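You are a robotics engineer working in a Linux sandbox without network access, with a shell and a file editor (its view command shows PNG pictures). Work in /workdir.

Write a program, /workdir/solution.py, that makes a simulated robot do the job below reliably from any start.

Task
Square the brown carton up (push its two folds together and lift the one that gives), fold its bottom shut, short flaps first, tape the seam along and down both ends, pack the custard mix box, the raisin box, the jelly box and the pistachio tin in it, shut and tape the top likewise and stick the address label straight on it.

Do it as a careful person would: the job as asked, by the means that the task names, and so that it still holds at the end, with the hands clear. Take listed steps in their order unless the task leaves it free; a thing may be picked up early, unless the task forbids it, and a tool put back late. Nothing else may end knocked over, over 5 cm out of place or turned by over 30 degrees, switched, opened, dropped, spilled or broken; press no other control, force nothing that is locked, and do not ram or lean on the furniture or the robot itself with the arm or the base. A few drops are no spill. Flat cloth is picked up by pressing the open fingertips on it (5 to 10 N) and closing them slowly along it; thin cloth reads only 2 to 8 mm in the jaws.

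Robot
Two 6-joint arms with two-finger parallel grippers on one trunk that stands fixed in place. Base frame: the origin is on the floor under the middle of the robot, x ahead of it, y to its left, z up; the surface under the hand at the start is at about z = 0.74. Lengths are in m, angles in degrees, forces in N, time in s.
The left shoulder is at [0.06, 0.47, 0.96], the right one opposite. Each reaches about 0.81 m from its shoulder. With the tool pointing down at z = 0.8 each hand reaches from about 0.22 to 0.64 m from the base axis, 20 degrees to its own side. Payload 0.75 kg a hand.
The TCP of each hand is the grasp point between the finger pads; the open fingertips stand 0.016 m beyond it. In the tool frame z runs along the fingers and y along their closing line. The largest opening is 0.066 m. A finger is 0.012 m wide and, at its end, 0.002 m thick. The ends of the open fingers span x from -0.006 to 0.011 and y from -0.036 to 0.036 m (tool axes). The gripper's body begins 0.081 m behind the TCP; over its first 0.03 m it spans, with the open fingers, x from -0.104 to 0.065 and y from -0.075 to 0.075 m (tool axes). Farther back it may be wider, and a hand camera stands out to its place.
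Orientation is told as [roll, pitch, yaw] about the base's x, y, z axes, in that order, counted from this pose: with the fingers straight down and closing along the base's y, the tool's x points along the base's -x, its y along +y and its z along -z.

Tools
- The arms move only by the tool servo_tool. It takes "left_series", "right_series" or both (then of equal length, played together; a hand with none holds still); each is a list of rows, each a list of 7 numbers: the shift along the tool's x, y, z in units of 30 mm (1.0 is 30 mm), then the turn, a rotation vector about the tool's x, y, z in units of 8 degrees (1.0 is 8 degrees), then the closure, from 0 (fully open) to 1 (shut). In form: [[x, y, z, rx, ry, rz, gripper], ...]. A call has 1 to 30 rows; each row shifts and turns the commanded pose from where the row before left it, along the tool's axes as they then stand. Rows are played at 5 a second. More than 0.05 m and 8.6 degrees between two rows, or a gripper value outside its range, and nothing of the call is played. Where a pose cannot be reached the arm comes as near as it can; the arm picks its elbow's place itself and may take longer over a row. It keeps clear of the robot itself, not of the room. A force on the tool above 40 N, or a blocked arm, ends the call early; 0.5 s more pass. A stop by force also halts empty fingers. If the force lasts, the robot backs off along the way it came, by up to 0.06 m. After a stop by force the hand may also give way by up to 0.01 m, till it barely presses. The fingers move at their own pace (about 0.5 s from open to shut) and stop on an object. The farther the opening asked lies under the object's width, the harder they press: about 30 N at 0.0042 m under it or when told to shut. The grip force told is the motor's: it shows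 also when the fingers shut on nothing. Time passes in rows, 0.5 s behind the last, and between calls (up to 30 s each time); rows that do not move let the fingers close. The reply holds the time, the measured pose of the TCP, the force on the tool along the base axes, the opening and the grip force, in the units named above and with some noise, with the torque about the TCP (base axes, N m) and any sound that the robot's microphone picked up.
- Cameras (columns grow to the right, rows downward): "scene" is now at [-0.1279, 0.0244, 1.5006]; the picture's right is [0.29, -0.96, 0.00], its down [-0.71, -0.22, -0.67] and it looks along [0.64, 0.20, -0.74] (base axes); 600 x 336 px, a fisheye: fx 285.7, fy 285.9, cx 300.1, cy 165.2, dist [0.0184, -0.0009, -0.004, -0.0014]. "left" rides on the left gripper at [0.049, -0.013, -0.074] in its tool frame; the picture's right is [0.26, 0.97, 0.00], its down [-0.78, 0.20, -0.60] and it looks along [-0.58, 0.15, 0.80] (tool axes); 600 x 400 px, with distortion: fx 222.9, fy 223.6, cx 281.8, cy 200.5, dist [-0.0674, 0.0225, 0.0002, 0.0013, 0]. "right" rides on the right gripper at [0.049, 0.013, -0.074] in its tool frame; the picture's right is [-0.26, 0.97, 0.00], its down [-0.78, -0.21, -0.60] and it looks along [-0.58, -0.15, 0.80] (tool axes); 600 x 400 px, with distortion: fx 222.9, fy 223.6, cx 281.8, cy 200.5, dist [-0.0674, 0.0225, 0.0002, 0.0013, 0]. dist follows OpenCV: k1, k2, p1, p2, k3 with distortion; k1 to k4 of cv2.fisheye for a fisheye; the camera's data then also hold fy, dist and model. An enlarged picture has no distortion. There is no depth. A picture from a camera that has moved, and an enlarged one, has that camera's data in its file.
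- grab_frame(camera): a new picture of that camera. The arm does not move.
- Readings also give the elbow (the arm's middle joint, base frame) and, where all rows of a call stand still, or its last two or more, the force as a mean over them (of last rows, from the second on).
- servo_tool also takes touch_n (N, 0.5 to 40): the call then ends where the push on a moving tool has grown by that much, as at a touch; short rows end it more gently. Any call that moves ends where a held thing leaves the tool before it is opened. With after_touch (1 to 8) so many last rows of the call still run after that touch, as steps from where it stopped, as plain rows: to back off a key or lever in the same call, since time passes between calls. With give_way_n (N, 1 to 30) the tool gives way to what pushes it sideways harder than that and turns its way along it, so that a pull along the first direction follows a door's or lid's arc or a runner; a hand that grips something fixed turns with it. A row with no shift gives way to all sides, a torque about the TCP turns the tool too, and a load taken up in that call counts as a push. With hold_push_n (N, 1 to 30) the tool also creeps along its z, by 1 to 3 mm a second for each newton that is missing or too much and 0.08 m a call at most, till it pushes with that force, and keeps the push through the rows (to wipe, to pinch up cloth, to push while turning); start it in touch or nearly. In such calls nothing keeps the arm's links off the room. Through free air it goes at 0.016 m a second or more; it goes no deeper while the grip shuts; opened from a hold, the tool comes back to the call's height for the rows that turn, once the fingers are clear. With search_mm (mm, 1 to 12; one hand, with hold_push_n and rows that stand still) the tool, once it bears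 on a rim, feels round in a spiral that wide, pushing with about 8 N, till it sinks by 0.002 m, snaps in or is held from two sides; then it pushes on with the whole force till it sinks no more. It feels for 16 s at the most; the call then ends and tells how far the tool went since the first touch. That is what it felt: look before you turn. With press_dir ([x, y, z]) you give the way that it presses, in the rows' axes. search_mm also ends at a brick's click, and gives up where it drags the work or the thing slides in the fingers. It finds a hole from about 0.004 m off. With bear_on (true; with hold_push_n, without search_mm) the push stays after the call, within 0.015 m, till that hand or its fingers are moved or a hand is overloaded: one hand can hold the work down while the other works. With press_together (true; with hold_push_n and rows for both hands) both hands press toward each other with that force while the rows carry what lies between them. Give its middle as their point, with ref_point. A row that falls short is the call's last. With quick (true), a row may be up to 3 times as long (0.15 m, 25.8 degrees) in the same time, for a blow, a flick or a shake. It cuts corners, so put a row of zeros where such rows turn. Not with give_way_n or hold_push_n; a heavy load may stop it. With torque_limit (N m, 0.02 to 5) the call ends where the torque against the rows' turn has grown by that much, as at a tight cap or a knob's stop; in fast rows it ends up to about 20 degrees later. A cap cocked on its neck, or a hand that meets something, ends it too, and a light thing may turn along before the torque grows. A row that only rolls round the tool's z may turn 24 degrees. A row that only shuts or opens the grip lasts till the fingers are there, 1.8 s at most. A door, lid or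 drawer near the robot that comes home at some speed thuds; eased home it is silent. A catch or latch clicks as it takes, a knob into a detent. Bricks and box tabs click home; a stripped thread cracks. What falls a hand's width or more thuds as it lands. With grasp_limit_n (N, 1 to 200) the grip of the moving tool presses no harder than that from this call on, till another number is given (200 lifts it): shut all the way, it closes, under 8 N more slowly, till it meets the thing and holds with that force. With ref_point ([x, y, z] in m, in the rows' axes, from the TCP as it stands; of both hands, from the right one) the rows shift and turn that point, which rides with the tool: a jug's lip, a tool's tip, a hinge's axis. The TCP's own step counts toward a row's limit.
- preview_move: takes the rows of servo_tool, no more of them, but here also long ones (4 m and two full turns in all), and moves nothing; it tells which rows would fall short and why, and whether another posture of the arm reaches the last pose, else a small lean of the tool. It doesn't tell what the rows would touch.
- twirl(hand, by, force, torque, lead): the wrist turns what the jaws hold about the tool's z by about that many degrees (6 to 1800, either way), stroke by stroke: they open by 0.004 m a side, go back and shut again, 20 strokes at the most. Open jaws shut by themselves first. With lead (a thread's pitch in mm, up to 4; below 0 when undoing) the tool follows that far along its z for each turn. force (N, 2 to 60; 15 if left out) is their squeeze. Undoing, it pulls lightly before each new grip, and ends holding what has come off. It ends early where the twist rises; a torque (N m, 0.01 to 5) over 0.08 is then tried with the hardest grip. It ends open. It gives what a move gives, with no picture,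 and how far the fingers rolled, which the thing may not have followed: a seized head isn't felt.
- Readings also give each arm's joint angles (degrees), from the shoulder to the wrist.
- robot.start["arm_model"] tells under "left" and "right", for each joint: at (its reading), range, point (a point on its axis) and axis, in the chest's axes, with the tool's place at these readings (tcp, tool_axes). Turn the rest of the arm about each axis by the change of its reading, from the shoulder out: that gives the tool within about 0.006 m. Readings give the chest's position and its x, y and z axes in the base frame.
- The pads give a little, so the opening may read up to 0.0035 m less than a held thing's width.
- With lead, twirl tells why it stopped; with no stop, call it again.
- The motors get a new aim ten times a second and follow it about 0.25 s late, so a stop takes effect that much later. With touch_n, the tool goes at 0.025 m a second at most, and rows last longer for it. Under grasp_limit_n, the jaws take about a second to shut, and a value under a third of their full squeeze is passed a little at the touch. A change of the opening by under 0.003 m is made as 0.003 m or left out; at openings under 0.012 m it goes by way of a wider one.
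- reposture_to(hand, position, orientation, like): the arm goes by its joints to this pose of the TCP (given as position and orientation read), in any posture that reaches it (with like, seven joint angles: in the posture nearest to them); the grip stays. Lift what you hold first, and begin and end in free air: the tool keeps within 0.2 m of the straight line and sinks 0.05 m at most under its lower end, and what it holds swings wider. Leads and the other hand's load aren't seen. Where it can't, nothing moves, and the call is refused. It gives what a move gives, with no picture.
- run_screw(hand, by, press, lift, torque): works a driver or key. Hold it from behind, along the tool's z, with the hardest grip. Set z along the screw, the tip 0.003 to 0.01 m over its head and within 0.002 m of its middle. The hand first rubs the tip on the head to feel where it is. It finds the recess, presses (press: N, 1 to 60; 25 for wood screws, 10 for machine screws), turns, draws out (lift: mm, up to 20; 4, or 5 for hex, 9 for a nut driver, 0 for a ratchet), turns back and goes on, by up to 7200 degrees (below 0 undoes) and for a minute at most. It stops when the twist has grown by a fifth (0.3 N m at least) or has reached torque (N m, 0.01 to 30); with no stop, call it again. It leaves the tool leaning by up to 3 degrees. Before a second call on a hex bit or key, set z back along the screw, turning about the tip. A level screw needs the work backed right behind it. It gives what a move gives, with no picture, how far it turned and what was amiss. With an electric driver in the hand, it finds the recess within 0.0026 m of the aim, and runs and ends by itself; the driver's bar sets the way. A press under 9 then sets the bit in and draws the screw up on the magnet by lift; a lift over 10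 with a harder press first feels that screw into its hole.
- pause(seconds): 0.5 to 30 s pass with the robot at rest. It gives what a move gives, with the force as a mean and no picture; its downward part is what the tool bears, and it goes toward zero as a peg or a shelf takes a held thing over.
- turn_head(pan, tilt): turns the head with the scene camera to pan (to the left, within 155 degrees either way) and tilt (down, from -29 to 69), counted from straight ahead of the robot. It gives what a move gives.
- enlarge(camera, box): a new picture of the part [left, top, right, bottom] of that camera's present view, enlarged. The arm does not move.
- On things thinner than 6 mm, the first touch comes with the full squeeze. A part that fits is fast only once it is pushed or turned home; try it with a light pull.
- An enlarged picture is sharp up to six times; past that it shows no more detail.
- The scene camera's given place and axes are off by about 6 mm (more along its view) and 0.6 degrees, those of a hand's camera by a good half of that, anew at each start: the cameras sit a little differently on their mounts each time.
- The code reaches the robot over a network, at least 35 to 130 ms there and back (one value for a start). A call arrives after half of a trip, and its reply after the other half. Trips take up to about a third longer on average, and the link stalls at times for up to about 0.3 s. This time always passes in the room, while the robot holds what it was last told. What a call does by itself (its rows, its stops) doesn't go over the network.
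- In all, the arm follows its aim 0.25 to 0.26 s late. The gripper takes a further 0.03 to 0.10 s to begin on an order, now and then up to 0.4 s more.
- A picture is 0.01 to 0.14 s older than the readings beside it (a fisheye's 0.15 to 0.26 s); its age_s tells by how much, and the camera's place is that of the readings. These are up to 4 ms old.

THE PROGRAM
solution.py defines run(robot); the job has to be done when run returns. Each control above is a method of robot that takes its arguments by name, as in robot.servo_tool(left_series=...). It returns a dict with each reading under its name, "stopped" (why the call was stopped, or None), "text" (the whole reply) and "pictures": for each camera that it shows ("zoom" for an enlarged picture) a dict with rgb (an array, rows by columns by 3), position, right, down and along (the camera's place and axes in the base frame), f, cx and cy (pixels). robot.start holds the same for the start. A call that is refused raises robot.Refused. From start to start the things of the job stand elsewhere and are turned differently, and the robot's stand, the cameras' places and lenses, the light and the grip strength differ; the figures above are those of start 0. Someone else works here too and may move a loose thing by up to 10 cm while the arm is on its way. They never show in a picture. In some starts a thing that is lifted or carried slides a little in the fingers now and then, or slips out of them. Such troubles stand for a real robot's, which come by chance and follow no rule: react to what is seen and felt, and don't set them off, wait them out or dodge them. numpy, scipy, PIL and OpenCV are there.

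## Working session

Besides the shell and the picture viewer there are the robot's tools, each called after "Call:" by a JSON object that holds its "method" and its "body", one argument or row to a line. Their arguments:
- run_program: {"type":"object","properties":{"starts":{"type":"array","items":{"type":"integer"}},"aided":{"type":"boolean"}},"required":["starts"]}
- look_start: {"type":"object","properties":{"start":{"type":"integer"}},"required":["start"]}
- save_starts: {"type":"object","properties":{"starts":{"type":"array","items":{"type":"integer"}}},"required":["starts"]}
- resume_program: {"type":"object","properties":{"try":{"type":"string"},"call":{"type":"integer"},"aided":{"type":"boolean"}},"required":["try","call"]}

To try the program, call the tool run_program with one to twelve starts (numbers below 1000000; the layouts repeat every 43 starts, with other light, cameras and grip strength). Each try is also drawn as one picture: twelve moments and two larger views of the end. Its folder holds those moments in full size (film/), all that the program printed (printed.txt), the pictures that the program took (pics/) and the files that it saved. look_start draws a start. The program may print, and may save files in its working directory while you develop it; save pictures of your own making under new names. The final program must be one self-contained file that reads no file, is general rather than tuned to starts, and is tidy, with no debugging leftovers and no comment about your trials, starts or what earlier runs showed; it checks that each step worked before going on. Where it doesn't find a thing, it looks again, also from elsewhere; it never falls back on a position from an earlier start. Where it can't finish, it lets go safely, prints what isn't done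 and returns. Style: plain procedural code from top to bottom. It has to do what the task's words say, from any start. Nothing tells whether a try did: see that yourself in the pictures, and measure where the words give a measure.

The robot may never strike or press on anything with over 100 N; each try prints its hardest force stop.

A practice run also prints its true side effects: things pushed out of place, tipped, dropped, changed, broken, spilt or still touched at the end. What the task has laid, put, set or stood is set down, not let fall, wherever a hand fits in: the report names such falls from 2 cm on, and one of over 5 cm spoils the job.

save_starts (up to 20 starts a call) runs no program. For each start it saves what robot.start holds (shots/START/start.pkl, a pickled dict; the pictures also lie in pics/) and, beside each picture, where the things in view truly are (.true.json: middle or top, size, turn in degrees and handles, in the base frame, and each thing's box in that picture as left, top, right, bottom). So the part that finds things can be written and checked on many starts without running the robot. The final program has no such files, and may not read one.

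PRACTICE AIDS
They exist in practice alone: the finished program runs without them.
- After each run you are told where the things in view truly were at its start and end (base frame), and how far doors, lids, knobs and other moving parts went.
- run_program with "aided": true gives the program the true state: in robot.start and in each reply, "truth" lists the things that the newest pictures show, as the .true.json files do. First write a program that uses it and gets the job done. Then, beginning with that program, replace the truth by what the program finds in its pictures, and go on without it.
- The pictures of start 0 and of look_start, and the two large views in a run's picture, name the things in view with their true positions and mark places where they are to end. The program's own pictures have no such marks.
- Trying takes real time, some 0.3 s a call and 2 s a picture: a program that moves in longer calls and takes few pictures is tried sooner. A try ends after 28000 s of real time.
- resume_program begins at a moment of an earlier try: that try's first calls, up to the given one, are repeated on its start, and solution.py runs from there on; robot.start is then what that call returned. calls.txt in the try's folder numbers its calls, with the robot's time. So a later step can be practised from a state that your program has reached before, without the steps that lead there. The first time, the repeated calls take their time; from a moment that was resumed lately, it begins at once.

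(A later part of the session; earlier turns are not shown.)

View /workdir/v/m.png

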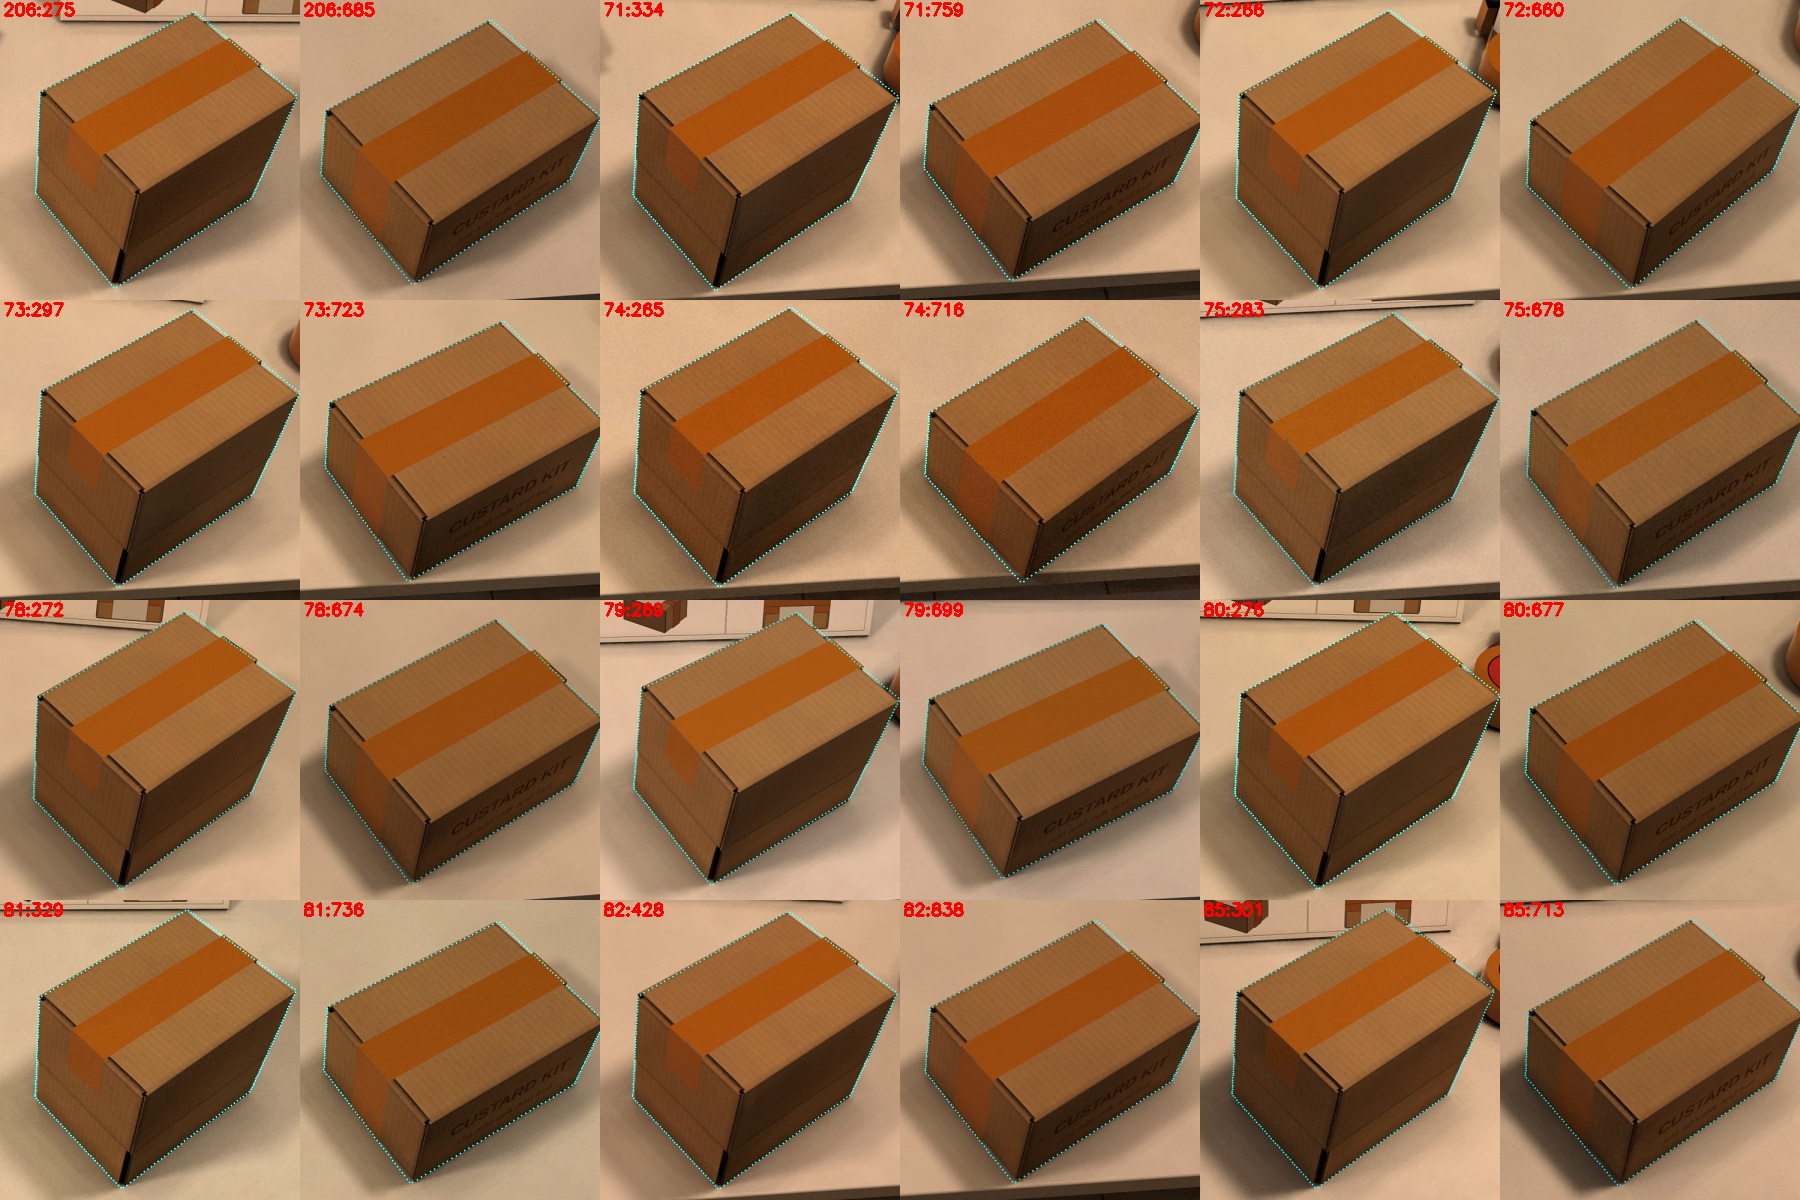

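```bash
cd /workdir && sed -n 1,440p solution.py
```

```text
"""Squares a flat carton up, shuts and tapes its bottom, packs it, shuts and tapes its top and labels it.

Things are found by fitting their outlines to the pictures. The list STEPS at the end gives the order of the work;
each step checks its result, and is begun anew where it has gone wrong.
"""
import cv2
import numpy as np
from scipy import ndimage, optimize
from scipy.spatial.transform import Rotation

X, Y, Z = np.eye(3)
HANDS = ('left', 'right')
SIDE = {'left': 1, 'right': -1}
TABLE = 0.74

state = {}
arms = {}


# ---------------------------------------------------------------- geometry

def vec(*values):
    return np.array(values, float)


def unit(v):
    return v / np.linalg.norm(v)


def sin(degrees):
    return np.sin(np.radians(degrees))


def cos(degrees):
    return np.cos(np.radians(degrees))


def rot(axis, degrees):
    return Rotation.from_rotvec(unit(axis) * np.radians(degrees)).as_matrix()


def rotvec(matrix):
    return np.degrees(Rotation.from_matrix(matrix).as_rotvec())


def heading(v):
    return np.degrees(np.arctan2(v[1], v[0]))


def wrap(degrees, period=360):
    return (degrees + period / 2) % period - period / 2


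def tool_axes(z, x):
    """Tool axes with the fingers along z and the camera's side towards x."""
    z = unit(z)
    x = unit(x - z * (z @ x))
    return np.column_stack([x, np.cross(z, x), z])


# ---------------------------------------------------------------- arm model
# A pose is (place of the fingertips, tool axes).

DOWN = np.diag([-1.0, 1.0, -1.0])
UPPER_ARM, FOREARM, HAND, TIP = 0.3059, 0.3, 0.2157, 0.016
JOINT_LOW = vec(-172, -102, 5, -172, -103, -172)
JOINT_HIGH = vec(172, 68, 175, 172, 124, 172)
JOINT_LAG = vec(0.1, 0.66, 0.37, 0.2, 0.22, 0.15)
JOINT_STIFFNESS = vec(68, 240, 220, 55, 70, 10)
LIFT = vec(0, -1.5, 0, 0, 0, 0)
OUTLINE = np.array([(x, side * y, z) for side in (-1, 1) for x, y, z in (
    (0, 0.036, 0), (0.066, 0.025, -0.086), (0.066, 0.025, -0.116), (0, 0.08, -0.097), (0, 0.08, -0.141),
    (-0.106, 0.025, -0.097), (-0.106, 0.025, -0.166), (0.03, 0.03, -0.25), (-0.03, 0.03, -0.25))])


def shoulder(hand):
    return vec(0.06, 0.47 * SIDE[hand], 0.96)


def joint_signs(hand):
    return vec(-SIDE[hand], 1, 1, -SIDE[hand], 1, -SIDE[hand])


def chain(hand, joints):
    """Pose, joint axes and points on those axes at these joint angles."""
    q = joints * joint_signs(hand)
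    waist = rot(Z, q[0])
    elbow = shoulder(hand) + waist @ rot(Y, q[1] + 11.31) @ Z * UPPER_ARM
    forearm = waist @ rot(Y, q[1] + q[2] - 90)
    wrist = elbow + forearm @ X * FOREARM
    bent = forearm @ rot(X, q[3]) @ rot(Y, q[4])
    axes = np.array([Z, waist @ Y, waist @ Y, forearm @ X, bent @ Y, bent @ X])
    points = np.array([shoulder(hand), shoulder(hand), elbow, wrist, wrist, wrist])
    pose = (wrist + bent @ X * HAND, bent @ rot(X, q[5]) @ rot(Y, -90) @ DOWN)
    return pose, axes * joint_signs(hand)[:, None], points


def flip(joints):
    """The same pose with the wrist bent the other way."""
    return joints * vec(1, 1, 1, 1, -1, 1) + vec(0, 0, 0, 180, 0, 180)


def solve(hand, pose, near=None):
    """Joint angles for a pose: nearest to `near`, else with the wrist bent down."""
    wrist = pose[0] - HAND * pose[1][:, 2] - shoulder(hand)
    out, far = np.hypot(wrist[0], wrist[1]), np.linalg.norm(wrist)
    if far > UPPER_ARM + FOREARM - 0.004:
        return None
    lean = np.arctan2(out, wrist[2]) - np.arccos(
        (UPPER_ARM ** 2 + far ** 2 - FOREARM ** 2) / (2 * UPPER_ARM * far))
    pitch = np.degrees(np.arctan2(UPPER_ARM * np.cos(lean) - wrist[2], out - UPPER_ARM * np.sin(lean)))
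    lift = np.degrees(lean) - 11.31
    rest = (rot(Z, heading(wrist)) @ rot(Y, pitch)).T @ pose[1] @ DOWN @ rot(Y, 90)
    roll, bend, twist = Rotation.from_matrix(rest).as_euler('XYX', degrees=True)
    q = vec(heading(wrist), lift, pitch + 90 - lift, roll, bend, twist) * joint_signs(hand)
    if near is None:
        return q
    return min((near + wrap(c - near) for c in (q, flip(q))), key=lambda c: np.abs(c - near).sum())


def allowed(joints):
    return joints is not None and (joints > JOINT_LOW).all() and (joints < JOINT_HIGH).all()


def in_reach(hand, point, axes, held=np.zeros(3), reach=0.582):
    """The pose that brings the fingertips, or a held point, there; the hand leans towards its shoulder as far as that takes."""
    back, arm = shoulder(hand) - point, held + Z * HAND
    for lean in range(46):
        leant = rot(np.cross(back, axes @ arm), lean) @ axes
        if np.linalg.norm(back + leant @ arm) < reach:
            break
    return point - leant @ held, leant


# ---------------------------------------------------------------- moving

def note(reply):
    state.update(reply=reply, heard=state['heard'] + reply.get('heard', ''))
    return reply


def told_joints(hand):
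    return np.delete(state['reply'][hand + '_joint angles'], 2)


def told_pose(hand):
    axes = Rotation.from_euler('xyz', state['reply'][hand + '_orientation'], degrees=True).as_matrix() @ DOWN
    return vec(*state['reply'][hand + '_position']) + axes[:, 2] * TIP, axes


def corrected(hand, pose, joints, offset):
    """Where a pose that rides on the hand truly is, when the joints stand off their readings by `offset`."""
    (told, told_axes), (true, true_axes) = chain(hand, joints)[0], chain(hand, joints + offset)[0]
    turn = true_axes @ told_axes.T
    return true + turn @ (pose[0] - told), turn @ pose[1]


def read_joints(hand):
    return told_joints(hand) + arms[hand]['offset']


def read_pose(hand):
    return corrected(hand, told_pose(hand), told_joints(hand), arms[hand]['offset'])


def read_gap(hand):
    return state['reply'][hand + '_finger_gap']


def read_force(hand):
    return vec(*state['reply'][hand + '_force'])


def aim_at_reading(hand):
    arms[hand].update(aim=read_pose(hand), joints=read_joints(hand), way=np.zeros(6), push=np.zeros(3))


def rest_at_reading(hand):
    """After a stop, the robot counts its rows from the measured pose."""
    aim_at_reading(hand)
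    arms[hand]['sent'] = told_pose(hand)


def wake_up(robot):
    state.update(robot=robot, heard='', heap=(np.zeros(3), 0, 0), guesses=[], label=None, board=None, tried_folds=False,
                 fold_level=0.009, dropped=set(), on_side=set(), gun_side='plate', stacks={-1: 0, 1: 0}, strips=[], fresh_tape=False,
                 mounts={camera: np.zeros(6) for camera in HANDS + ('scene',)})
    note(robot.start)
    for hand in HANDS:
        arms[hand] = {'grip': 0.0, 'sag': vec(0, -0.3, 0.05, 0, -0.14, 0), 'push': np.zeros(3),
                      'point': np.zeros(3), 'load': np.zeros((1, 3)), 'offset': np.zeros(6), 'holds': None}
        rest_at_reading(hand)


def step_count(a, b, speed, turn):
    steps = max(np.linalg.norm(b[0] - a[0]) / speed, np.linalg.norm(rotvec(a[1].T @ b[1])) / turn)
    return max(1, int(np.ceil(steps - 1e-6)))


def between(a, b, share):
    turn = Rotation.from_rotvec(np.radians(rotvec(a[1].T @ b[1])) * share).as_matrix()
    return a[0] + (b[0] - a[0]) * share, a[1] @ turn


def row_between(a, b, grip):
    shift = (b[0] - b[1][:, 2] * TIP) - (a[0] - a[1][:, 2] * TIP)
    return [float(v) for v in (*(a[1].T @ shift / 0.03), *(rotvec(a[1].T @ b[1]) / 8), grip)]


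def commands(hand, path, push):
    """Poses that lead the soft, sticking joints along the path while the tip pushes."""
    arm = arms[hand]
    joints, way, poses = arm['joints'], arm['way'].copy(), []
    mark = read_joints(hand) if not arm['push'].any() and not push.any() else joints
    for count, pose in enumerate(path, 1):
        joints = solve(hand, pose, joints)
        if not allowed(joints):
            raise RuntimeError(f'the {hand} hand cannot reach {np.round(pose[0], 3)}')
        moving = np.abs(joints - mark) > 0.15
        way, mark = np.where(moving, np.sign(joints - mark), way), np.where(moving, joints, mark)
        _, axes, points = chain(hand, joints)
        force = arm['push'] + (push - arm['push']) * count / len(path)
        give = np.degrees(np.cross(axes, pose[0] + pose[1] @ arm['point'] - points) @ force / JOINT_STIFFNESS)
        poses.append(chain(hand, joints - arm['offset'] + way * JOINT_LAG + arm['sag'] + give)[0])
    return poses, joints, way


def play(paths, free=True, push=None, **options):
    """Plays one pose a row, and tells whether it got through untouched. In free air the lag is learned as sag."""
    push = {hand: (push or {}).get(hand, np.zeros(3)) for hand in paths}
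    plans = {hand: commands(hand, paths[hand], push[hand]) for hand in paths}
    sent = {hand: [arms[hand]['sent']] for hand in paths}
    for stage in zip(*(plans[hand][0] for hand in paths)):
        steps = max(step_count(sent[hand][-1], goal, 0.046, 8.4) for hand, goal in zip(paths, stage))
        for hand, goal in zip(paths, stage):
            sent[hand] += [between(sent[hand][-1], goal, k / steps) for k in range(1, steps + 1)]
    for first in range(0, len(sent[hand]) - 1, 30):
        poses = {hand: sent[hand][first:first + 31] for hand in paths}
        series = {hand + '_series': [row_between(a, b, arms[hand]['grip']) for a, b in zip(part, part[1:])]
                  for hand, part in poses.items()}
        stopped = note(state['robot'].servo_tool(**series, **options))['stopped']
        if not stopped and any('out of reach' in key for key in state['reply']):
            rest = skip_ahead(paths, push)
            return not rest[hand] or play(rest, free, push, **options)
        for hand, part in poses.items():
            arms[hand]['sent'] = part[-1]
            if stopped:
                rest_at_reading(hand)
            if stopped and "on the row's line" in stopped:
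                way = unit(part[-1][0] - part[0][0])
                arms[hand]['sent'] = (part[0][0] + way * (way @ (told_pose(hand)[0] - part[0][0])), part[-1][1])
                return False
        if stopped:
            raise RuntimeError(f'a move was {stopped}')
    for hand in paths:
        arm = arms[hand]
        arm.update(aim=paths[hand][-1], joints=plans[hand][1], way=plans[hand][2], push=push[hand])
        lag = arm['joints'] - read_joints(hand)
        if free and not push[hand].any() and np.abs(lag).max() < 6:
            arm['sag'] = arm['sag'] + 0.8 * np.clip(lag, -2.5, 2.5)
    return True


def skip_ahead(paths, push):
    """Takes the arms by their joints past a row that a straight wrist has not followed. Gives the rest of the paths."""
    misses = sum(np.array([step_count(read_pose(hand), pose, 0.003, 0.7) for pose in paths[hand]]) for hand in paths)
    done = misses.argmin() + 3
    goals = {hand: commands(hand, paths[hand][:done], push[hand])[1] for hand in paths}
    for hand in paths:
        rest_at_reading(hand)
    for hand in paths:
        reposture(hand, goals[hand])
    return {hand: paths[hand][done:] for hand in paths}


def as_lists(left, right):
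    goals = {hand: goal for hand, goal in zip(HANDS, (left, right)) if goal is not None}
    goals = {hand: goal if isinstance(goal, list) else [goal] for hand, goal in goals.items()}
    longest = max(len(goal) for goal in goals.values())
    return {hand: goal + goal[-1:] * (longest - len(goal)) for hand, goal in goals.items()}


def move(left=None, right=None, speed=0.03, turn=7, wait=1, **options):
    """Straight lines through the given poses; speed and turn are per row."""
    goals = as_lists(left, right)
    paths = {hand: [arms[hand]['aim']] for hand in goals}
    for stage in zip(*goals.values()):
        steps = max(step_count(paths[hand][-1], goal, speed, turn) for hand, goal in zip(goals, stage))
        for hand, goal in zip(goals, stage):
            start = paths[hand][-1]
            paths[hand] += [between(start, goal, k / steps) for k in range(1, steps + 1)]
    return play({hand: path[1:] + path[-1:] * wait for hand, path in paths.items()}, **options)


def approach(hand, pose):
    """Goes there gently, and tells whether it got through untouched. Joints that turn round feel like a touch at first."""
    start = arms[hand]['aim']
    move(**{hand: between(start, pose, min(0.5, 0.01 / np.linalg.norm(pose[0] - start[0])))}, speed=0.006, wait=0)
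    return move(**{hand: pose}, speed=0.006, touch_n=9)


def clears(hand, joints):
    """Whether the hand and its load pass over the things on the table and over the robot's platform."""
    place, axes = chain(hand, joints)[0]
    points = place + np.vstack([OUTLINE, arms[hand]['load']]) @ axes.T
    middle, radius, top = state['heap']
    near = np.linalg.norm((points - middle)[:, :2], axis=1) < radius
    return (points[:, 2] > TABLE + np.maximum(near * (top + 0.025), np.where(points[:, 0] < 0.19, 0.145, 0.11))).all()


def swing(left=None, right=None, turn=7, wait=1, flipped=(), **options):
    """Even joint motion to the given poses: up, over the things on the table and down."""
    goals = {hand: goal for hand, goal in zip(HANDS, (left, right)) if goal is not None}
    ends, paths = {}, {}
    for hand, goal in goals.items():
        end = solve(hand, goal)
        ends[hand] = wrap(flip(end)) if hand in flipped and end is not None else end
        if not allowed(ends[hand]):
            raise RuntimeError(f'the {hand} hand cannot reach {np.round(goal[0], 3)}')
    steps = max(max(step_count(arms[hand]['aim'], goal, 0.03, turn),
                    int(np.abs(ends[hand] - arms[hand]['joints']).max() / turn) + 1) for hand, goal in goals.items())
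    for hand in goals:
        line = np.linspace(arms[hand]['joints'], ends[hand], steps + 1)
        need = np.array([next((k for k in range(30) if clears(hand, q + LIFT * k) or not allowed(q + LIFT * (k + 1))), 30)
                         for q in line])
        need = (need[None] - np.abs(np.arange(steps + 1)[None] - np.arange(steps + 1)[:, None])).max(1)
        route = [line[0] + LIFT * k for k in range(2, need[0], 2)] + list(line + need[:, None] * LIFT)
        paths[hand] = [chain(hand, q)[0] for q in route + [line[-1] + LIFT * k for k in range(need[-1] - 1, -1, -2)]]
        paths[hand].append(goals[hand])
    longest = max(len(path) for path in paths.values()) + wait - 1
    play({hand: path + path[-1:] * (longest - len(path)) for hand, path in paths.items()}, **options)
    for hand in goals:
        if np.abs(read_joints(hand) - ends[hand]).max() > 45:
            reposture(hand, ends[hand])


def reposture(hand, joints):
    told = joints - arms[hand]['offset']
    place, axes = chain(hand, told)[0]
    note(state['robot'].reposture_to(
        hand=hand, position=(place - axes[:, 2] * TIP).tolist(), like=np.insert(told, 2, 0).tolist(),
        orientation=Rotation.from_matrix(axes @ DOWN).as_euler('xyz', degrees=True).tolist()))
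    arms[hand].update(aim=chain(hand, joints)[0], sent=(place, axes), joints=joints, way=np.zeros(6))


def lift_by_joints(hand):
    """Raises the arm at its shoulder, and takes its joints off their ends."""
    reposture(hand, np.clip(read_joints(hand) + LIFT * 6, JOINT_LOW + 8, JOINT_HIGH - 8))


def shifted(hand, shift):
    return in_reach(hand, arms[hand]['aim'][0] + shift, arms[hand]['aim'][1], reach=0.596)


def settle(*hands):
    """Takes out what is left of the lag, in free air."""
    for _ in range(2):
        late = [h for h in hands if np.linalg.norm(read_pose(h)[0] - arms[h]['aim'][0]) > 0.002]
        if late:
            move(**{hand: arms[hand]['aim'] for hand in late})


def jaws(left=None, right=None, **options):
    """Sets the closure, 0 open to 1 shut, and leaves the arms as they are."""
    series = {}
    for hand, closure in zip(HANDS, (left, right)):
        if closure is not None:
            arms[hand]['grip'] = float(closure)
            series[hand + '_series'] = [[0.0] * 6 + [float(closure)]]
    if note(state['robot'].servo_tool(**series, **options))['stopped']:
        for name in series:
            rest_at_reading(name.split('_')[0])


def release(hand, closure=0):
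    jaws(**{hand: closure})
    arms[hand].update(holds=None, point=np.zeros(3), load=np.zeros((1, 3)))


def pause(seconds):
    note(state['robot'].pause(seconds=seconds))


# ---------------------------------------------------------------- cameras

def turn_head(pan, tilt):
    note(state['robot'].turn_head(pan=float(pan), tilt=float(tilt)))


def placed(picture, mount, offset=None):
    """The picture with its camera where it truly is; a mount is a shift and a turn in the camera's own axes."""
    pose = picture['told']
    if picture['camera'] in HANDS:
        pose = corrected(picture['camera'], pose, picture['joints'], offset)
    frame = pose[1] @ picture['frame']
    axes = frame @ Rotation.from_rotvec(np.radians(mount[3:])).as_matrix() @ frame.T @ pose[1]
    return dict(picture, position=pose[0] + frame @ mount[:3], right=axes[:, 0], down=axes[:, 1], along=axes[:, 2])


def received(picture, camera, whole=None):
    axes = np.column_stack([picture['right'], picture['down'], picture['along']])
    axes = Rotation.from_matrix(axes).as_matrix()
    picture = dict(picture, camera=camera, told=(vec(*picture['position']), axes),
                   frame=np.eye(3) if whole is None else axes.T @ whole['told'][1],
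                   joints=told_joints(camera) if camera in HANDS else None)
    picture = placed(picture, state['mounts'][camera], arms[camera]['offset'] if camera in HANDS else None)
    return develop(picture, None if whole is None else whole['white'])


def grab(camera):
    return received(state['robot'].grab_frame(camera=camera)['pictures'][camera], camera)


def project(picture, points):
    offset = np.asarray(points) - picture['position']
    x, y, z = offset @ picture['right'], offset @ picture['down'], offset @ picture['along']
    k = picture.get('dist')
    if picture.get('model') == 'fisheye':
        radius = np.hypot(x, y) + 1e-12
        angle = np.arctan2(radius, z)
        scale = angle * np.polyval([k[3], k[2], k[1], k[0], 1], angle ** 2) / radius
        a, b = x * scale, y * scale
    else:
        a, b = x / np.maximum(z, 1e-3), y / np.maximum(z, 1e-3)
        if picture.get('model') == 'radial':
            r2 = np.minimum(a * a + b * b, 6)
            scale = np.polyval([k[4], k[1], k[0], 1], r2)
            a, b = (a * scale + 2 * k[2] * a * b + k[3] * (r2 + 2 * a * a),
                    b * scale + k[2] * (r2 + 2 * b * b) + 2 * k[3] * a * b)
    return np.stack([picture['cx'] + picture['f'] * a, picture['cy'] + picture.get('fy', picture['f']) * b], -1)


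def enlarge(picture, point, radius):
    """A sharper picture of what lies within that radius of a point."""
    height, width = picture['rgb'].shape[:2]
    half = np.clip(radius * picture['f'] / np.linalg.norm(point - picture['position']), 20, height / 2 - 1)
    u, v = np.clip(project(picture, point), half, (width - half, height - half))
    box = [int(u - half), int(v - half), int(u + half), int(v + half)]
    zoom = state['robot'].enlarge(camera=picture['camera'], box=box)['pictures']['zoom']
    return received(zoom, picture['camera'], picture)
```

```bash
cd /workdir && sed -n 440,920p solution.py
```

```text
    return received(zoom, picture['camera'], picture)


# ---------------------------------------------------------------- seeing
# A shape is a list of (colour, corners) pairs, each a convex solid.

HUES = {'brown': (67, 13, 0.24), 'yellow': (82, 9, 0.6), 'red': (36, 12, 0.45), 'orange': (67, 12, 0.62),
        'green': (150, 32, 0.16), 'purple': (-31, 35, 0.14)}
TURNS = np.arange(-42, 43, 6)


def in_view(picture, points):
    height, width = picture['rgb'].shape[:2]
    pixels = project(picture, points)
    offset = points - picture['position']
    ahead = offset @ picture['along'] > 0.25 * np.linalg.norm(offset, axis=-1)
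    return pixels, ahead & (pixels > 0).all(-1) & (pixels < (width - 1, height - 1)).all(-1)


def sample(image, pixels):
    flat = pixels.reshape(-1, 2)
    return ndimage.map_coordinates(image, [flat[:, 1], flat[:, 0]], order=1, cval=np.nan).reshape(pixels.shape[:-1])


def table_colour(picture):
    grid = np.stack(np.meshgrid(np.arange(0.22, 0.62, 0.01), np.arange(-0.55, 0.45, 0.01), [TABLE]), -1).reshape(-1, 3)
    pixels, seen = in_view(picture, grid)
    if seen.sum() < 40:
        return vec(215, 182, 146)
    colours = picture['rgb'][pixels[seen, 1].astype(int), pixels[seen, 0].astype(int)].astype(float)
    return np.median(colours[colours.min(1) >= 0.8 * np.percentile(colours.min(1), 95)], 0)


def develop(picture, white=None):
    """Adds hue, saturation and brightness, all counted from the colour of the table."""
    picture = dict(picture, white=table_colour(picture) if white is None else white)
    light = cv2.GaussianBlur(picture['rgb'].astype(np.float32), (0, 0), 0.7) / picture['white'].astype(np.float32)
    red, green, blue = np.moveaxis(np.log(light + 0.04), -1, 0)
    a, b = (red - green) / 2 ** 0.5, (red + green - 2 * blue) / 6 ** 0.5
    picture.update(hue=np.degrees(np.arctan2(b, a)), saturation=np.hypot(a, b), value=light.max(-1), pale=light.min(-1))
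    return picture


def likeness(picture, colour):
    """How much each pixel looks like that colour, 0 to 1."""
    if colour == 'white':
        return np.clip(picture['pale'] / 0.3 - 1, 0, 1) * np.clip(2 - picture['saturation'] / 0.11, 0, 1)
    if colour == 'edge':
        slope = ndimage.gaussian_gradient_magnitude(np.log(picture['value'] + 0.03), 1.2)
        return np.clip(slope / 0.012 - 0.25, 0, 1) * np.clip(2 - ndimage.maximum_filter(picture['saturation'], 7) / 0.15, 0, 1)
    if colour not in picture:
        hue, spread, strength = HUES[colour]
        picture[colour] = (np.clip(2 - np.abs(wrap(picture['hue'] - hue)) / spread * 1.2, 0, 1)
                           * np.clip(picture['saturation'] / strength * 1.3 - 0.55, 0, 1)
                           * np.clip(picture['value'] / 0.06 - 1, 0, 1))
        if colour == 'brown':
            picture[colour] *= np.clip((0.75 - picture['saturation']) / 0.1, 0, 1)
    return picture[colour]


def block(middle, along, size):
    """Corners of an upright block with its top's middle at that point."""
    return np.array([middle + along * size[0] * a + np.cross(along, Z) * size[1] * b - Z * size[2] * c
                     for a in (-0.5, 0.5) for b in (-0.5, 0.5) for c in (0, 1)])


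def drum(middle, axis, radius, length):
    """Corners of a cylinder that reaches from that point against its axis."""
    spoke = unit(np.cross(axis, vec(0.6, 0.7, 0.4))) * radius
    ring = np.array([middle + spoke * cos(a) + np.cross(axis, spoke) * sin(a) for a in range(0, 360, 15)])
    return np.vstack([ring, ring - axis * length])


def contour(picture, shape, spacing):
    """Points along the shape's outline, as (solid, corner, next corner, share), with their outward normals."""
    hulls, found, normals = [], [], []
    for _, corners in shape:
        offset = corners - picture['position']
        flat = np.stack([offset @ picture['right'], offset @ picture['down']], -1)
        flat = (flat / np.maximum(offset @ picture['along'], 0.01)[:, None] * picture['f']).astype(np.float32)
        hulls.append((flat, cv2.convexHull(flat, returnPoints=False)[:, 0]))
    for number, (flat, order) in enumerate(hulls):
        corners = shape[number][1]
        for i, j in zip(order, np.roll(order, -1)):
            count = min(40, max(1, int(np.linalg.norm(flat[j] - flat[i]) / spacing)))
            shares = (np.arange(count) + 0.5) / count
            points = corners[i] + shares[:, None] * (corners[j] - corners[i])
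            pixels, seen = in_view(picture, points)
            way = project(picture, points + (corners[j] - corners[i]) * 0.01) - pixels
            normal = way[:, ::-1] * (1, -1) / (np.linalg.norm(way, axis=1, keepdims=True) + 1e-9)
            depths = (corners[[i, j]] - picture['position']) @ picture['along']
            for share, out, inside in zip(shares, normal, seen):
                k = share * depths[1] / (depths[0] + share * (depths[1] - depths[0]))
                spot = tuple(map(float, flat[i] + k * (flat[j] - flat[i]) + out * 2))
                if inside and not any(cv2.pointPolygonTest(other[hull], spot, False) > 0
                                      for n, (other, hull) in enumerate(hulls) if n != number):
                    found.append((number, i, j, share))
                    normals.append(out)
    return found, np.array(normals).reshape(-1, 2)


def contour_points(shape, found):
    first = np.cumsum([0] + [len(corners) for _, corners in shape])
    corners = np.vstack([corners for _, corners in shape])
    number, i, j = np.array(found)[:, :3].astype(int).T
    share = np.array(found)[:, 3:]
    return corners[first[number] + i] * (1 - share) + corners[first[number] + j] * share


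def match_edges(picture, shape, reach):
    """For each point of the outline, the nearby pixel where the shape's colour ends."""
    depth = np.linalg.norm(shape[0][1].mean(0) - picture['position'])
    found, normals = contour(picture, shape, max(2.5, 0.004 * picture['f'] / depth))
    if not found:
        return [], normals, normals, 0
    points = contour_points(shape, found)
    pixels = project(picture, points)
    scale = picture['f'] / np.linalg.norm(points - picture['position'], axis=1)
    reach = np.maximum(2.0, reach * scale)
    steps = np.arange(-np.ceil(reach.max()) - 4, np.ceil(reach.max()) + 4.1, 0.5)
    lines = pixels[:, None] + normals[:, None] * steps[:, None]
    profiles = np.zeros(lines.shape[:2])
    for number, (colour, _) in enumerate(shape):
        mine = np.array([entry[0] == number for entry in found])
        profiles[mine] = sample(likeness(picture, colour), lines[mine])
    fall = -ndimage.gaussian_filter1d(profiles, 2.4, order=1, mode='nearest') * 6
    score = np.nan_to_num(fall) * (np.abs(steps) <= reach[:, None]) * (1 - 0.3 * np.abs(steps) / reach[:, None])
    best = np.clip(score.argmax(1), 1, len(steps) - 8)
    rows = np.arange(len(found))
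    before, peak, after = (np.nan_to_num(fall[rows, best + k]) for k in (-1, 0, 1))
    offset = steps[best] + 0.25 * np.clip((after - before) / np.maximum(2 * peak - before - after, 1e-6), -1, 1)
    dark = picture.get('dark', 0.3)    # What is darker is taken for a robot arm in front of the shape.
    lit = sample(picture['value'], lines[rows, best + 7]) > dark
    hidden = ~(sample(picture['value'], pixels + normals * 3) > dark)
    if shape[0][0] == 'white':
        lit, hidden = True, ~(sample(picture['value'], pixels - normals * 3) > dark)
    good = (peak > 0.35) & lit
    return ([entry for entry, keep in zip(found, good) if keep], (normals / np.hypot(0.8, 0.0011 * scale)[:, None])[good],
            (pixels + normals * offset[:, None])[good], int((good | ~hidden).sum()))


def fit(scene, guess, spread, reaches=(0.02, 0.012, 0.006, 0.004)):
    """Moves the numbers of a scene, a function that gives (picture, shape) pairs, till the outlines fit.

    Gives the numbers, and the share and the count of the outline's visible points that lie on an edge.
    """
    guess, spread = np.array(guess, float), np.array(spread, float)
    numbers, close, visible = guess, 0, 1
    for reach in reaches:
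        matches = [match_edges(picture, shape, reach) for picture, shape in scene(numbers)]

        def misses(values):
            return np.concatenate([np.zeros(0)] + [
                ((project(picture, contour_points(shape, found)) - targets) * normals).sum(1)
                for (picture, shape), (found, normals, targets, _) in zip(scene(values), matches) if found])

        now = misses(numbers)
        slopes = np.column_stack([(misses(numbers + step * 0.01) - now) / 0.01 for step in np.diag(spread)])
        for _ in range(5):
            weights = 0.3 / (1 + (now / (reach * 200)) ** 2)
            step = np.linalg.solve(slopes.T @ (slopes * weights[:, None]) + np.eye(len(guess)),
                                   slopes.T @ (now * weights) + (numbers - guess) / spread)
            numbers = numbers - step * spread
            now = misses(numbers)
        close, visible = int((np.abs(now) < 1.5).sum()), max(1, sum(match[3] for match in matches))
    return numbers, close / visible, close


def search(picture, shape_at, middle, reach, headings):
    """The places within reach where the shape's colours fill its outline best, one for each heading, best first."""
    eye, found = picture['position'], []
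    corners = np.vstack([corners for _, corners in shape_at(vec(*middle[:2], headings[0]))])
    level, size = corners[:, 2].mean(), np.linalg.norm(corners[:, :2] - middle[:2], axis=1).max() * 1.7
    cell = max(size / 45, reach / 120)
    half, span = int(size / cell), int(reach / cell)
    marks = np.arange(-half - span, half + span + 1) * cell
    grid = np.stack(np.meshgrid(middle[0] + marks, middle[1] + marks, [level], indexing='ij'), -1)[:, :, 0]
    pixels, seen = in_view(picture, grid)
    farthest = 0.8 if shape_at(vec(*middle[:2], 0))[0][0] == 'orange' else 0.65    # The printed sheet shows cartons and labels.
    within = (np.linalg.norm(grid[..., :2] - middle[:2], axis=-1) < reach) & (grid[..., 0] > 0.19) & (grid[..., 0] < farthest)
    plans = {}
    for angle in headings:
        masks, scores = {}, 0
        for colour, corners in shape_at(vec(*middle[:2], angle)):
            cast = eye[:2] + (corners - eye)[:, :2] * (level - eye[2]) / (corners[:, 2:] - eye[2])
            cells = np.round((cast - middle[:2])[:, ::-1] / cell + half).astype(np.int32)
            cv2.fillConvexPoly(masks.setdefault(colour, np.zeros((2 * half + 1,) * 2, np.float32)), cv2.convexHull(cells), 1)
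        for colour, mask in masks.items():
            if colour not in plans:
                plans[colour] = (np.nan_to_num(sample(likeness(picture, colour), pixels)) * seen).astype(np.float32)
            ring = cv2.dilate(mask, np.ones((9, 9))) - np.max(list(masks.values()), 0)
            ring = np.maximum(ring, 0)
            scores = scores + cv2.filter2D(plans[colour], -1, mask / mask.sum() - 0.7 * ring / ring.sum()) / len(masks)
        best = np.unravel_index(np.where(within, scores, -1).argmax(), scores.shape)
        found.append((scores[best], vec(*grid[best][:2], angle)))
    return sorted(found, key=lambda entry: -entry[0])


def spot(picture, shape_at, middle, reach, headings):
    """Where the shape roughly is in this picture, or None."""
    for _ in range(2):
        score, middle = search(picture, shape_at, middle, reach, headings)[0]
        reach = min(reach, 0.05)
    return middle if score > 0.15 else None


def close_up(picture, shape):
    corners = np.vstack([corners for _, corners in shape])
    middle = (corners.min(0) + corners.max(0)) / 2
    return enlarge(picture, middle, np.linalg.norm(corners - middle, axis=1).max() + 0.03)


def measure(pictures, shape_at, guess, spread, reaches=(0.014, 0.008, 0.005, 0.003)):
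    return fit(lambda numbers: [(picture, shape_at(numbers)) for picture in pictures], guess, spread, reaches)


def match(camera, shape_at, guess, spread, reach, headings):
    """The numbers of a shape, which begin with its place, from one new picture, and how well they fit."""
    picture = grab(camera)
    place = spot(picture, lambda place: shape_at(np.append(place, guess[3:])), guess, reach, headings)
    if place is None:
        return guess, 0
    guess = np.append(place, guess[3:])
    if camera == 'scene':
        picture = close_up(picture, shape_at(guess))
    numbers, share, count = measure([picture], shape_at, guess, spread)
    return numbers, share * (count > 10)


def sight(camera, shape_at, guess, spread, reach, headings, least=0.4):
    """As `match`, but only the numbers, and None if the shape isn't seen well."""
    numbers, share = match(camera, shape_at, guess, spread, reach, headings)
    return numbers if share > least else None


def find(what, shape_at, guess, spread=(0.01, 0.01, 5), reach=0.13, headings=None, least=0.4):
    """Looks with the head; if that fails, again with the arms aside, and then with a hand's camera."""
    headings = guess[2] + TURNS if headings is None else headings
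    numbers = sight('scene', shape_at, guess, spread, reach, headings, least)
    if numbers is None:
        park(*[hand for hand in HANDS if not arms[hand]['holds']])
        numbers = sight('scene', shape_at, guess, spread, reach + 0.08, headings, least)
    for hand in HANDS[::1 if guess[1] > 0 else -1]:
        if numbers is None and not arms[hand]['holds']:
            point = vec(guess[0], guess[1], TABLE + 0.05)
            view = looking_at(hand, point, unit(shoulder(hand) - point + Z * 0.9), 0.4, point - shoulder(hand))
            if allowed(solve(hand, view)):
                swing(**{hand: view}, wait=3)
                numbers = sight(hand, shape_at, guess, spread, reach, headings, least + 0.2)
                park(hand)
    if numbers is None:
        raise RuntimeError(f'the {what} is not to be seen')
    return numbers


def looking_at(hand, point, back, distance, side):
    """The pose whose camera looks at a point from the direction `back`, with the camera's side towards `side`."""
    camera, view = vec(0.049, -0.013 * SIDE[hand], -0.074 - TIP), vec(-0.58, 0.15 * SIDE[hand], 0.8)
    axes = tool_axes(-back, side) @ tool_axes(view, X).T
    return point + unit(back) * distance - axes @ camera, axes


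# ---------------------------------------------------------------- the things and the first survey
# A place on the table is (x, y, heading).

GOODS = {'custard mix box': ('yellow', (0.095, 0.052, 0.042)), 'pistachio tin': ('green', (0.055, 0.055, 0.043)),
         'jelly box': ('red', (0.078, 0.05, 0.028)), 'raisin box': ('purple', (0.072, 0.046, 0.03))}
BOARD, BOARD_SIZE = TABLE + 0.01, (0.24, 0.21)
GUN_SIDES = {'plate': (0.029, 0, 0), 'hub': (0.029, 0, 180), 'hub and handle': (0.027, -4, 180),
             'roll and handle': (0.049, -22, -90), 'roll and roller': (0.087, 49, -90)}
PARKED = {'left': (vec(0.33, 0.5, 1.0), DOWN), 'right': (vec(0.3, -0.64, 1.0), DOWN)}


def park(*hands):
    swing(**{hand: PARKED[hand] for hand in hands})


def frame_at(place, height=TABLE):
    """Middle and lengthwise direction of a thing at that place."""
    return vec(place[0], place[1], height), vec(cos(place[2]), sin(place[2]), 0)


def goods_size(name):
    """Length, width and height of a thing as it lies."""
    return vec(*GOODS[name][1])[[0, 2, 1] if name in state['on_side'] else [0, 1, 2]]


def goods_shape(name, place, foot):
    colour, size = GOODS[name][0], goods_size(name)
    top, along = frame_at(place, foot + size[2])
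    lit = size - vec(0.0008, 0.0008, 0.002)
    return [(colour, drum(top, Z, lit[0] / 2 - 0.001, lit[2] - 0.001) if 'tin' in name else block(top, along, lit))]


def flat_shape(place):
    """The place is the middle between the two folds of the flat carton, and its heading points to the left one.

    A fourth number tells by what angle the tube has risen.
    """
    middle, along = frame_at(place)
    angle = place[3] if len(place) > 3 else 2
    back, up = 0.15 * cos(angle), 0.15 * sin(angle)
    panels = [(0.13, (-0.03, 0.004), (0.179, 0.004)), (0.127, (0.18 - back, 0.005 + up), (0.179, 0.005)),
              (0.13, (-0.032 - back, 0.006 + up), (0.18 - back, 0.007 + up)), (0.127, (-0.03, 0.002), (-0.032 - back, 0.002 + up))]
    return [('brown', np.array([middle + along * u + np.cross(along, Z) * v + Z * z for u, z in ends for v in (-half, half)]))
            for half, *ends in panels[:len(place)]]


def board_shape(place):
    """The four edges of the board that the goods stand on."""
    middle, along = frame_at(place, BOARD - 0.002)
    return [('edge', block(middle + way * side * length / 2, np.cross(way, Z), (width, 0.006, 0.006)))
            for way, (length, width) in ((along, BOARD_SIZE), (np.cross(along, Z), BOARD_SIZE[::-1])) for side in (-1, 1)]


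def gun_shape(middle, axes, hub=False):
    """The handle and the roll of tape, or only the red hub of that."""
    x, y, z = axes.T
    handle = np.array([middle + x * a + y * b + z * c
                       for a in (-0.1525, -0.0255) for b in (-0.0273, -0.0066) for c in (-0.014, 0.016)])
    colour, radius, width = ('red', 0.036, 0.0005) if hub else ('orange', 0.0525, 0.0485)
    return [(colour, drum(middle + x * 0.0364 + y * 0.0096 + z * 0.027, z, radius, width)), ('red', handle)]


def lying_gun(place):
    """The gun as it lies on its plate, or as it has fallen."""
    height, pitch, roll = GUN_SIDES[state['gun_side']]
    return gun_shape(vec(place[0], place[1], TABLE + height), rot(Z, place[2]) @ rot(Y, pitch) @ rot(X, roll))


def survey_poses(hand, targets, count):
    """Poses that look at the targets from postures as unlike each other as may be."""
    options = []
    for target in targets:
        for bearing in range(0, 360, 45):
            for rise in (45, 72):
                for roll in range(20, 360, 60):
                    pose = looking_at(hand, target, rot(Z, bearing) @ (X * cos(rise) + Z * sin(rise)), 0.28, rot(Z, roll) @ X)
                    q = solve(hand, pose)
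                    if (allowed(q) and 28 < q[4] < 112 and 40 < q[2] < 135 and np.abs(q[[3, 5]]).max() < 130
                            and 0.22 < pose[0][0] < 0.52 and clears(hand, q)):
                        options.append((q * (2, 2, 2, 1, 1, 0.6), pose))
    chosen = [min(options, key=lambda option: option[0][3] ** 2 + option[0][5] ** 2)]
    while len(chosen) < count:
        chosen.append(max(options, key=lambda option: min(np.linalg.norm(option[0] - q) for q, _ in chosen)))
    return [pose for _, pose in sorted(chosen, key=lambda option: option[0][5])]


def shape_of(name, place):
    if name in GOODS:
        return goods_shape(name, place, BOARD)
    return flat_shape(place) if name == 'carton' else lying_gun(place)


def find_thing(name, near=None):
    """Place of a thing as it lies at the start, sought near its last place or over its part of the table."""
    region, reach, headings = {'carton': ((0.4, -0.15, 90), 0.3, range(0, 180, 6)),
                               'tape gun': ((0.45, -0.52, 0), 0.3, range(0, 360, 10))
                               }.get(name, ((0.38, 0.2, 0), 0.33, range(0, 180, 10)))
    guess, reach = (vec(*region), reach) if near is None else (near, 0.13)
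    return find(name, lambda place: shape_of(name, place), guess, reach=reach, headings=headings)


def calibrate(pictures, places):
    """Finds how the joints and the cameras stand off their readings, and with that the places of the things."""
    def unpack(numbers):
        return (dict(zip(HANDS, numbers[:12].reshape(2, 6))), dict(zip(HANDS + ('scene',), numbers[12:30].reshape(3, 6))),
                dict(zip(places, numbers[30:].reshape(-1, 3))))

    def scene(numbers):
        offsets, mounts, spots = unpack(numbers)
        shape = [solid for name, place in spots.items() for solid in shape_of(name, place)]
        return [(placed(p, mounts[p['camera']], offsets.get(p['camera'])), shape) for p in pictures]

    guess = np.concatenate([np.zeros(30)] + list(places.values()))
    spread = ([0.4, 0.4, 0.4, 1, 1.5, 3.5] * 2 + ([0.002] * 3 + [0.3] * 3) * 2 + [0.005] * 3 + [0.5] * 3
              + [0.01, 0.01, 5] * len(places))
    numbers, share, _ = fit(scene, guess, spread, (0.025, 0.02, 0.012, 0.008, 0.005, 0.004))
    return unpack(numbers), share


def table_goes_on(start, way, width):
    """How far the table goes on from a point in that direction, seen over that width to either side."""
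    picture, steps = grab('scene'), np.arange(0, 0.2, 0.002)
    grid = start + way * steps[:, None, None] + np.cross(Z, way) * np.arange(-width, width, 0.01)[:, None]
    bright = np.nanpercentile(sample(picture['pale'], project(picture, grid)), 80, axis=1) > 0.65
    return steps[max(np.cumprod(bright).sum() - 1, 0)]


def off_edge(place):
    """The place, moved ahead along the left arm's reach where the table stands far off."""
    return np.append(place[:2] + vec(1, 0.7) * np.clip(state['edge'] - 0.255, 0, 0.07), place[2:])


def survey():
    """Finds the things, and looks at them with both hands to learn where the hands truly are."""
    park(*HANDS)
    turn_head(-4, 52)
    state['edge'] = 0.4 - table_goes_on(vec(0.4, -0.1, TABLE), -X, 0.4)
    places = {name: find_thing(name) for name in (*GOODS, 'carton', 'tape gun')}
    for _ in range(3):
        goods = vec(*np.mean([places[name][:2] for name in GOODS], 0), BOARD + 0.02)
        carton, gun = frame_at(places['carton'])[0], frame_at(places['tape gun'], TABLE + 0.03)[0]
        pictures = []
        for hand, targets in (('left', [goods, (goods + carton) / 2]), ('right', [carton, gun, (goods + carton) / 2])):
            for pose in survey_poses(hand, targets, 7):
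                swing(**{hand: pose}, wait=3)
                pictures.append(grab(hand))
            park(hand)
        whole = grab('scene')
        pictures += [enlarge(whole, goods, 0.19), enlarge(whole, carton, 0.24), enlarge(whole, gun, 0.19)]
        moved = [name for name in places if not lies_at(pictures[-3:], shape_of(name, places[name]))]
        places.update({name: find_thing(name, places[name]) for name in moved})
        if moved:
            continue
        (offsets, mounts, spots), share = calibrate(pictures, places)
        if share > 0.55:
            state.update(mounts=mounts, places=spots, goods={name: np.append(spots[name], BOARD) for name in GOODS})
            for hand in HANDS:
                arms[hand].update(offset=offsets[hand], joints=arms[hand]['joints'] + offsets[hand])
                arms[hand]['aim'] = chain(hand, arms[hand]['joints'])[0]
            return
    raise RuntimeError('the pictures of the hands and the head do not agree')


def lies_at(pictures, shape, least=0.35):
    """Whether the pictures show the shape where it is thought to be."""
    shift, share, count = measure(pictures, lambda shift: [(colour, corners + vec(*shift, 0)) for colour, corners in shape],
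                                  (0, 0), (0.005, 0.005), (0.006, 0.004))
    return share > least and count > 10 and np.linalg.norm(shift) < 0.004


# ---------------------------------------------------------------- making room

def shove(hand, place, size, distance, level=0.0):
    """Pushes a flat thing towards the other hand, with both open fingertips at its edge. Gives where it should be then.

    The fingertips glide on the table, or at the given level over it.
    """
    quarters = int(np.round((90 - place[2]) / 90))
    middle, way = frame_at(place + vec(0, 0, 90 * quarters + 90 + 90 * SIDE[hand]))

    def tips(travel, up=0.002 + level):
        return {hand: in_reach(hand, middle + way * (travel - size[quarters % 2] / 2 - 0.006) + Z * up, tool_axes(-Z, -way))}

    arms[hand]['grip'] = 0.0
    swing(**tips(-0.016, 0.11))
    move(**tips(-0.016, 0.02), speed=0.015)
    settle(hand)
    for travel in (-0.016, distance + 0.004):
        move(**tips(travel), speed=0.008, free=False, push={hand: -Z * 2 * (level == 0)})
    move(**tips(distance - 0.015, 0.008), speed=0.008, free=False)
    move(**tips(distance - 0.015, 0.11), speed=0.02)
    park(hand)
    return place + vec(*way[:2], 0) * distance


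def find_board(guess, reach, turns=TURNS / 2):
    for more in (0, 0.08):
        picture = enlarge(grab('scene'), frame_at(guess)[0], 0.18 + reach + more)
        place = spot(picture, board_shape, guess, reach + more, guess[2] + turns)
        if place is not None:
            return place
    raise RuntimeError('the board is not to be seen')


def make_room():
    """Where the board with the goods lies in front of the robot, pushes it to the left."""
    for _ in range(3):
        middle = vec(*np.mean([state['places'][name][:2] for name in GOODS], 0), 0)
        if middle[1] > 0.07:
            return
        place = find_board(middle, 0.012, np.arange(0, 180, 3))
        room = table_goes_on(frame_at(place)[0] + Y * 0.14, Y, 0.06) + 0.07
        goal = shove('right', place, BOARD_SIZE, min(0.125 - place[1], room))
        state['board'] = [place if state['board'] is None else state['board'][0], goal]
        for name in GOODS:
            state['places'][name] = find_thing(name, state['places'][name] + goal - place)
            state['goods'][name] = np.append(state['places'][name], BOARD)
    raise RuntimeError('the board cannot be pushed aside')
```

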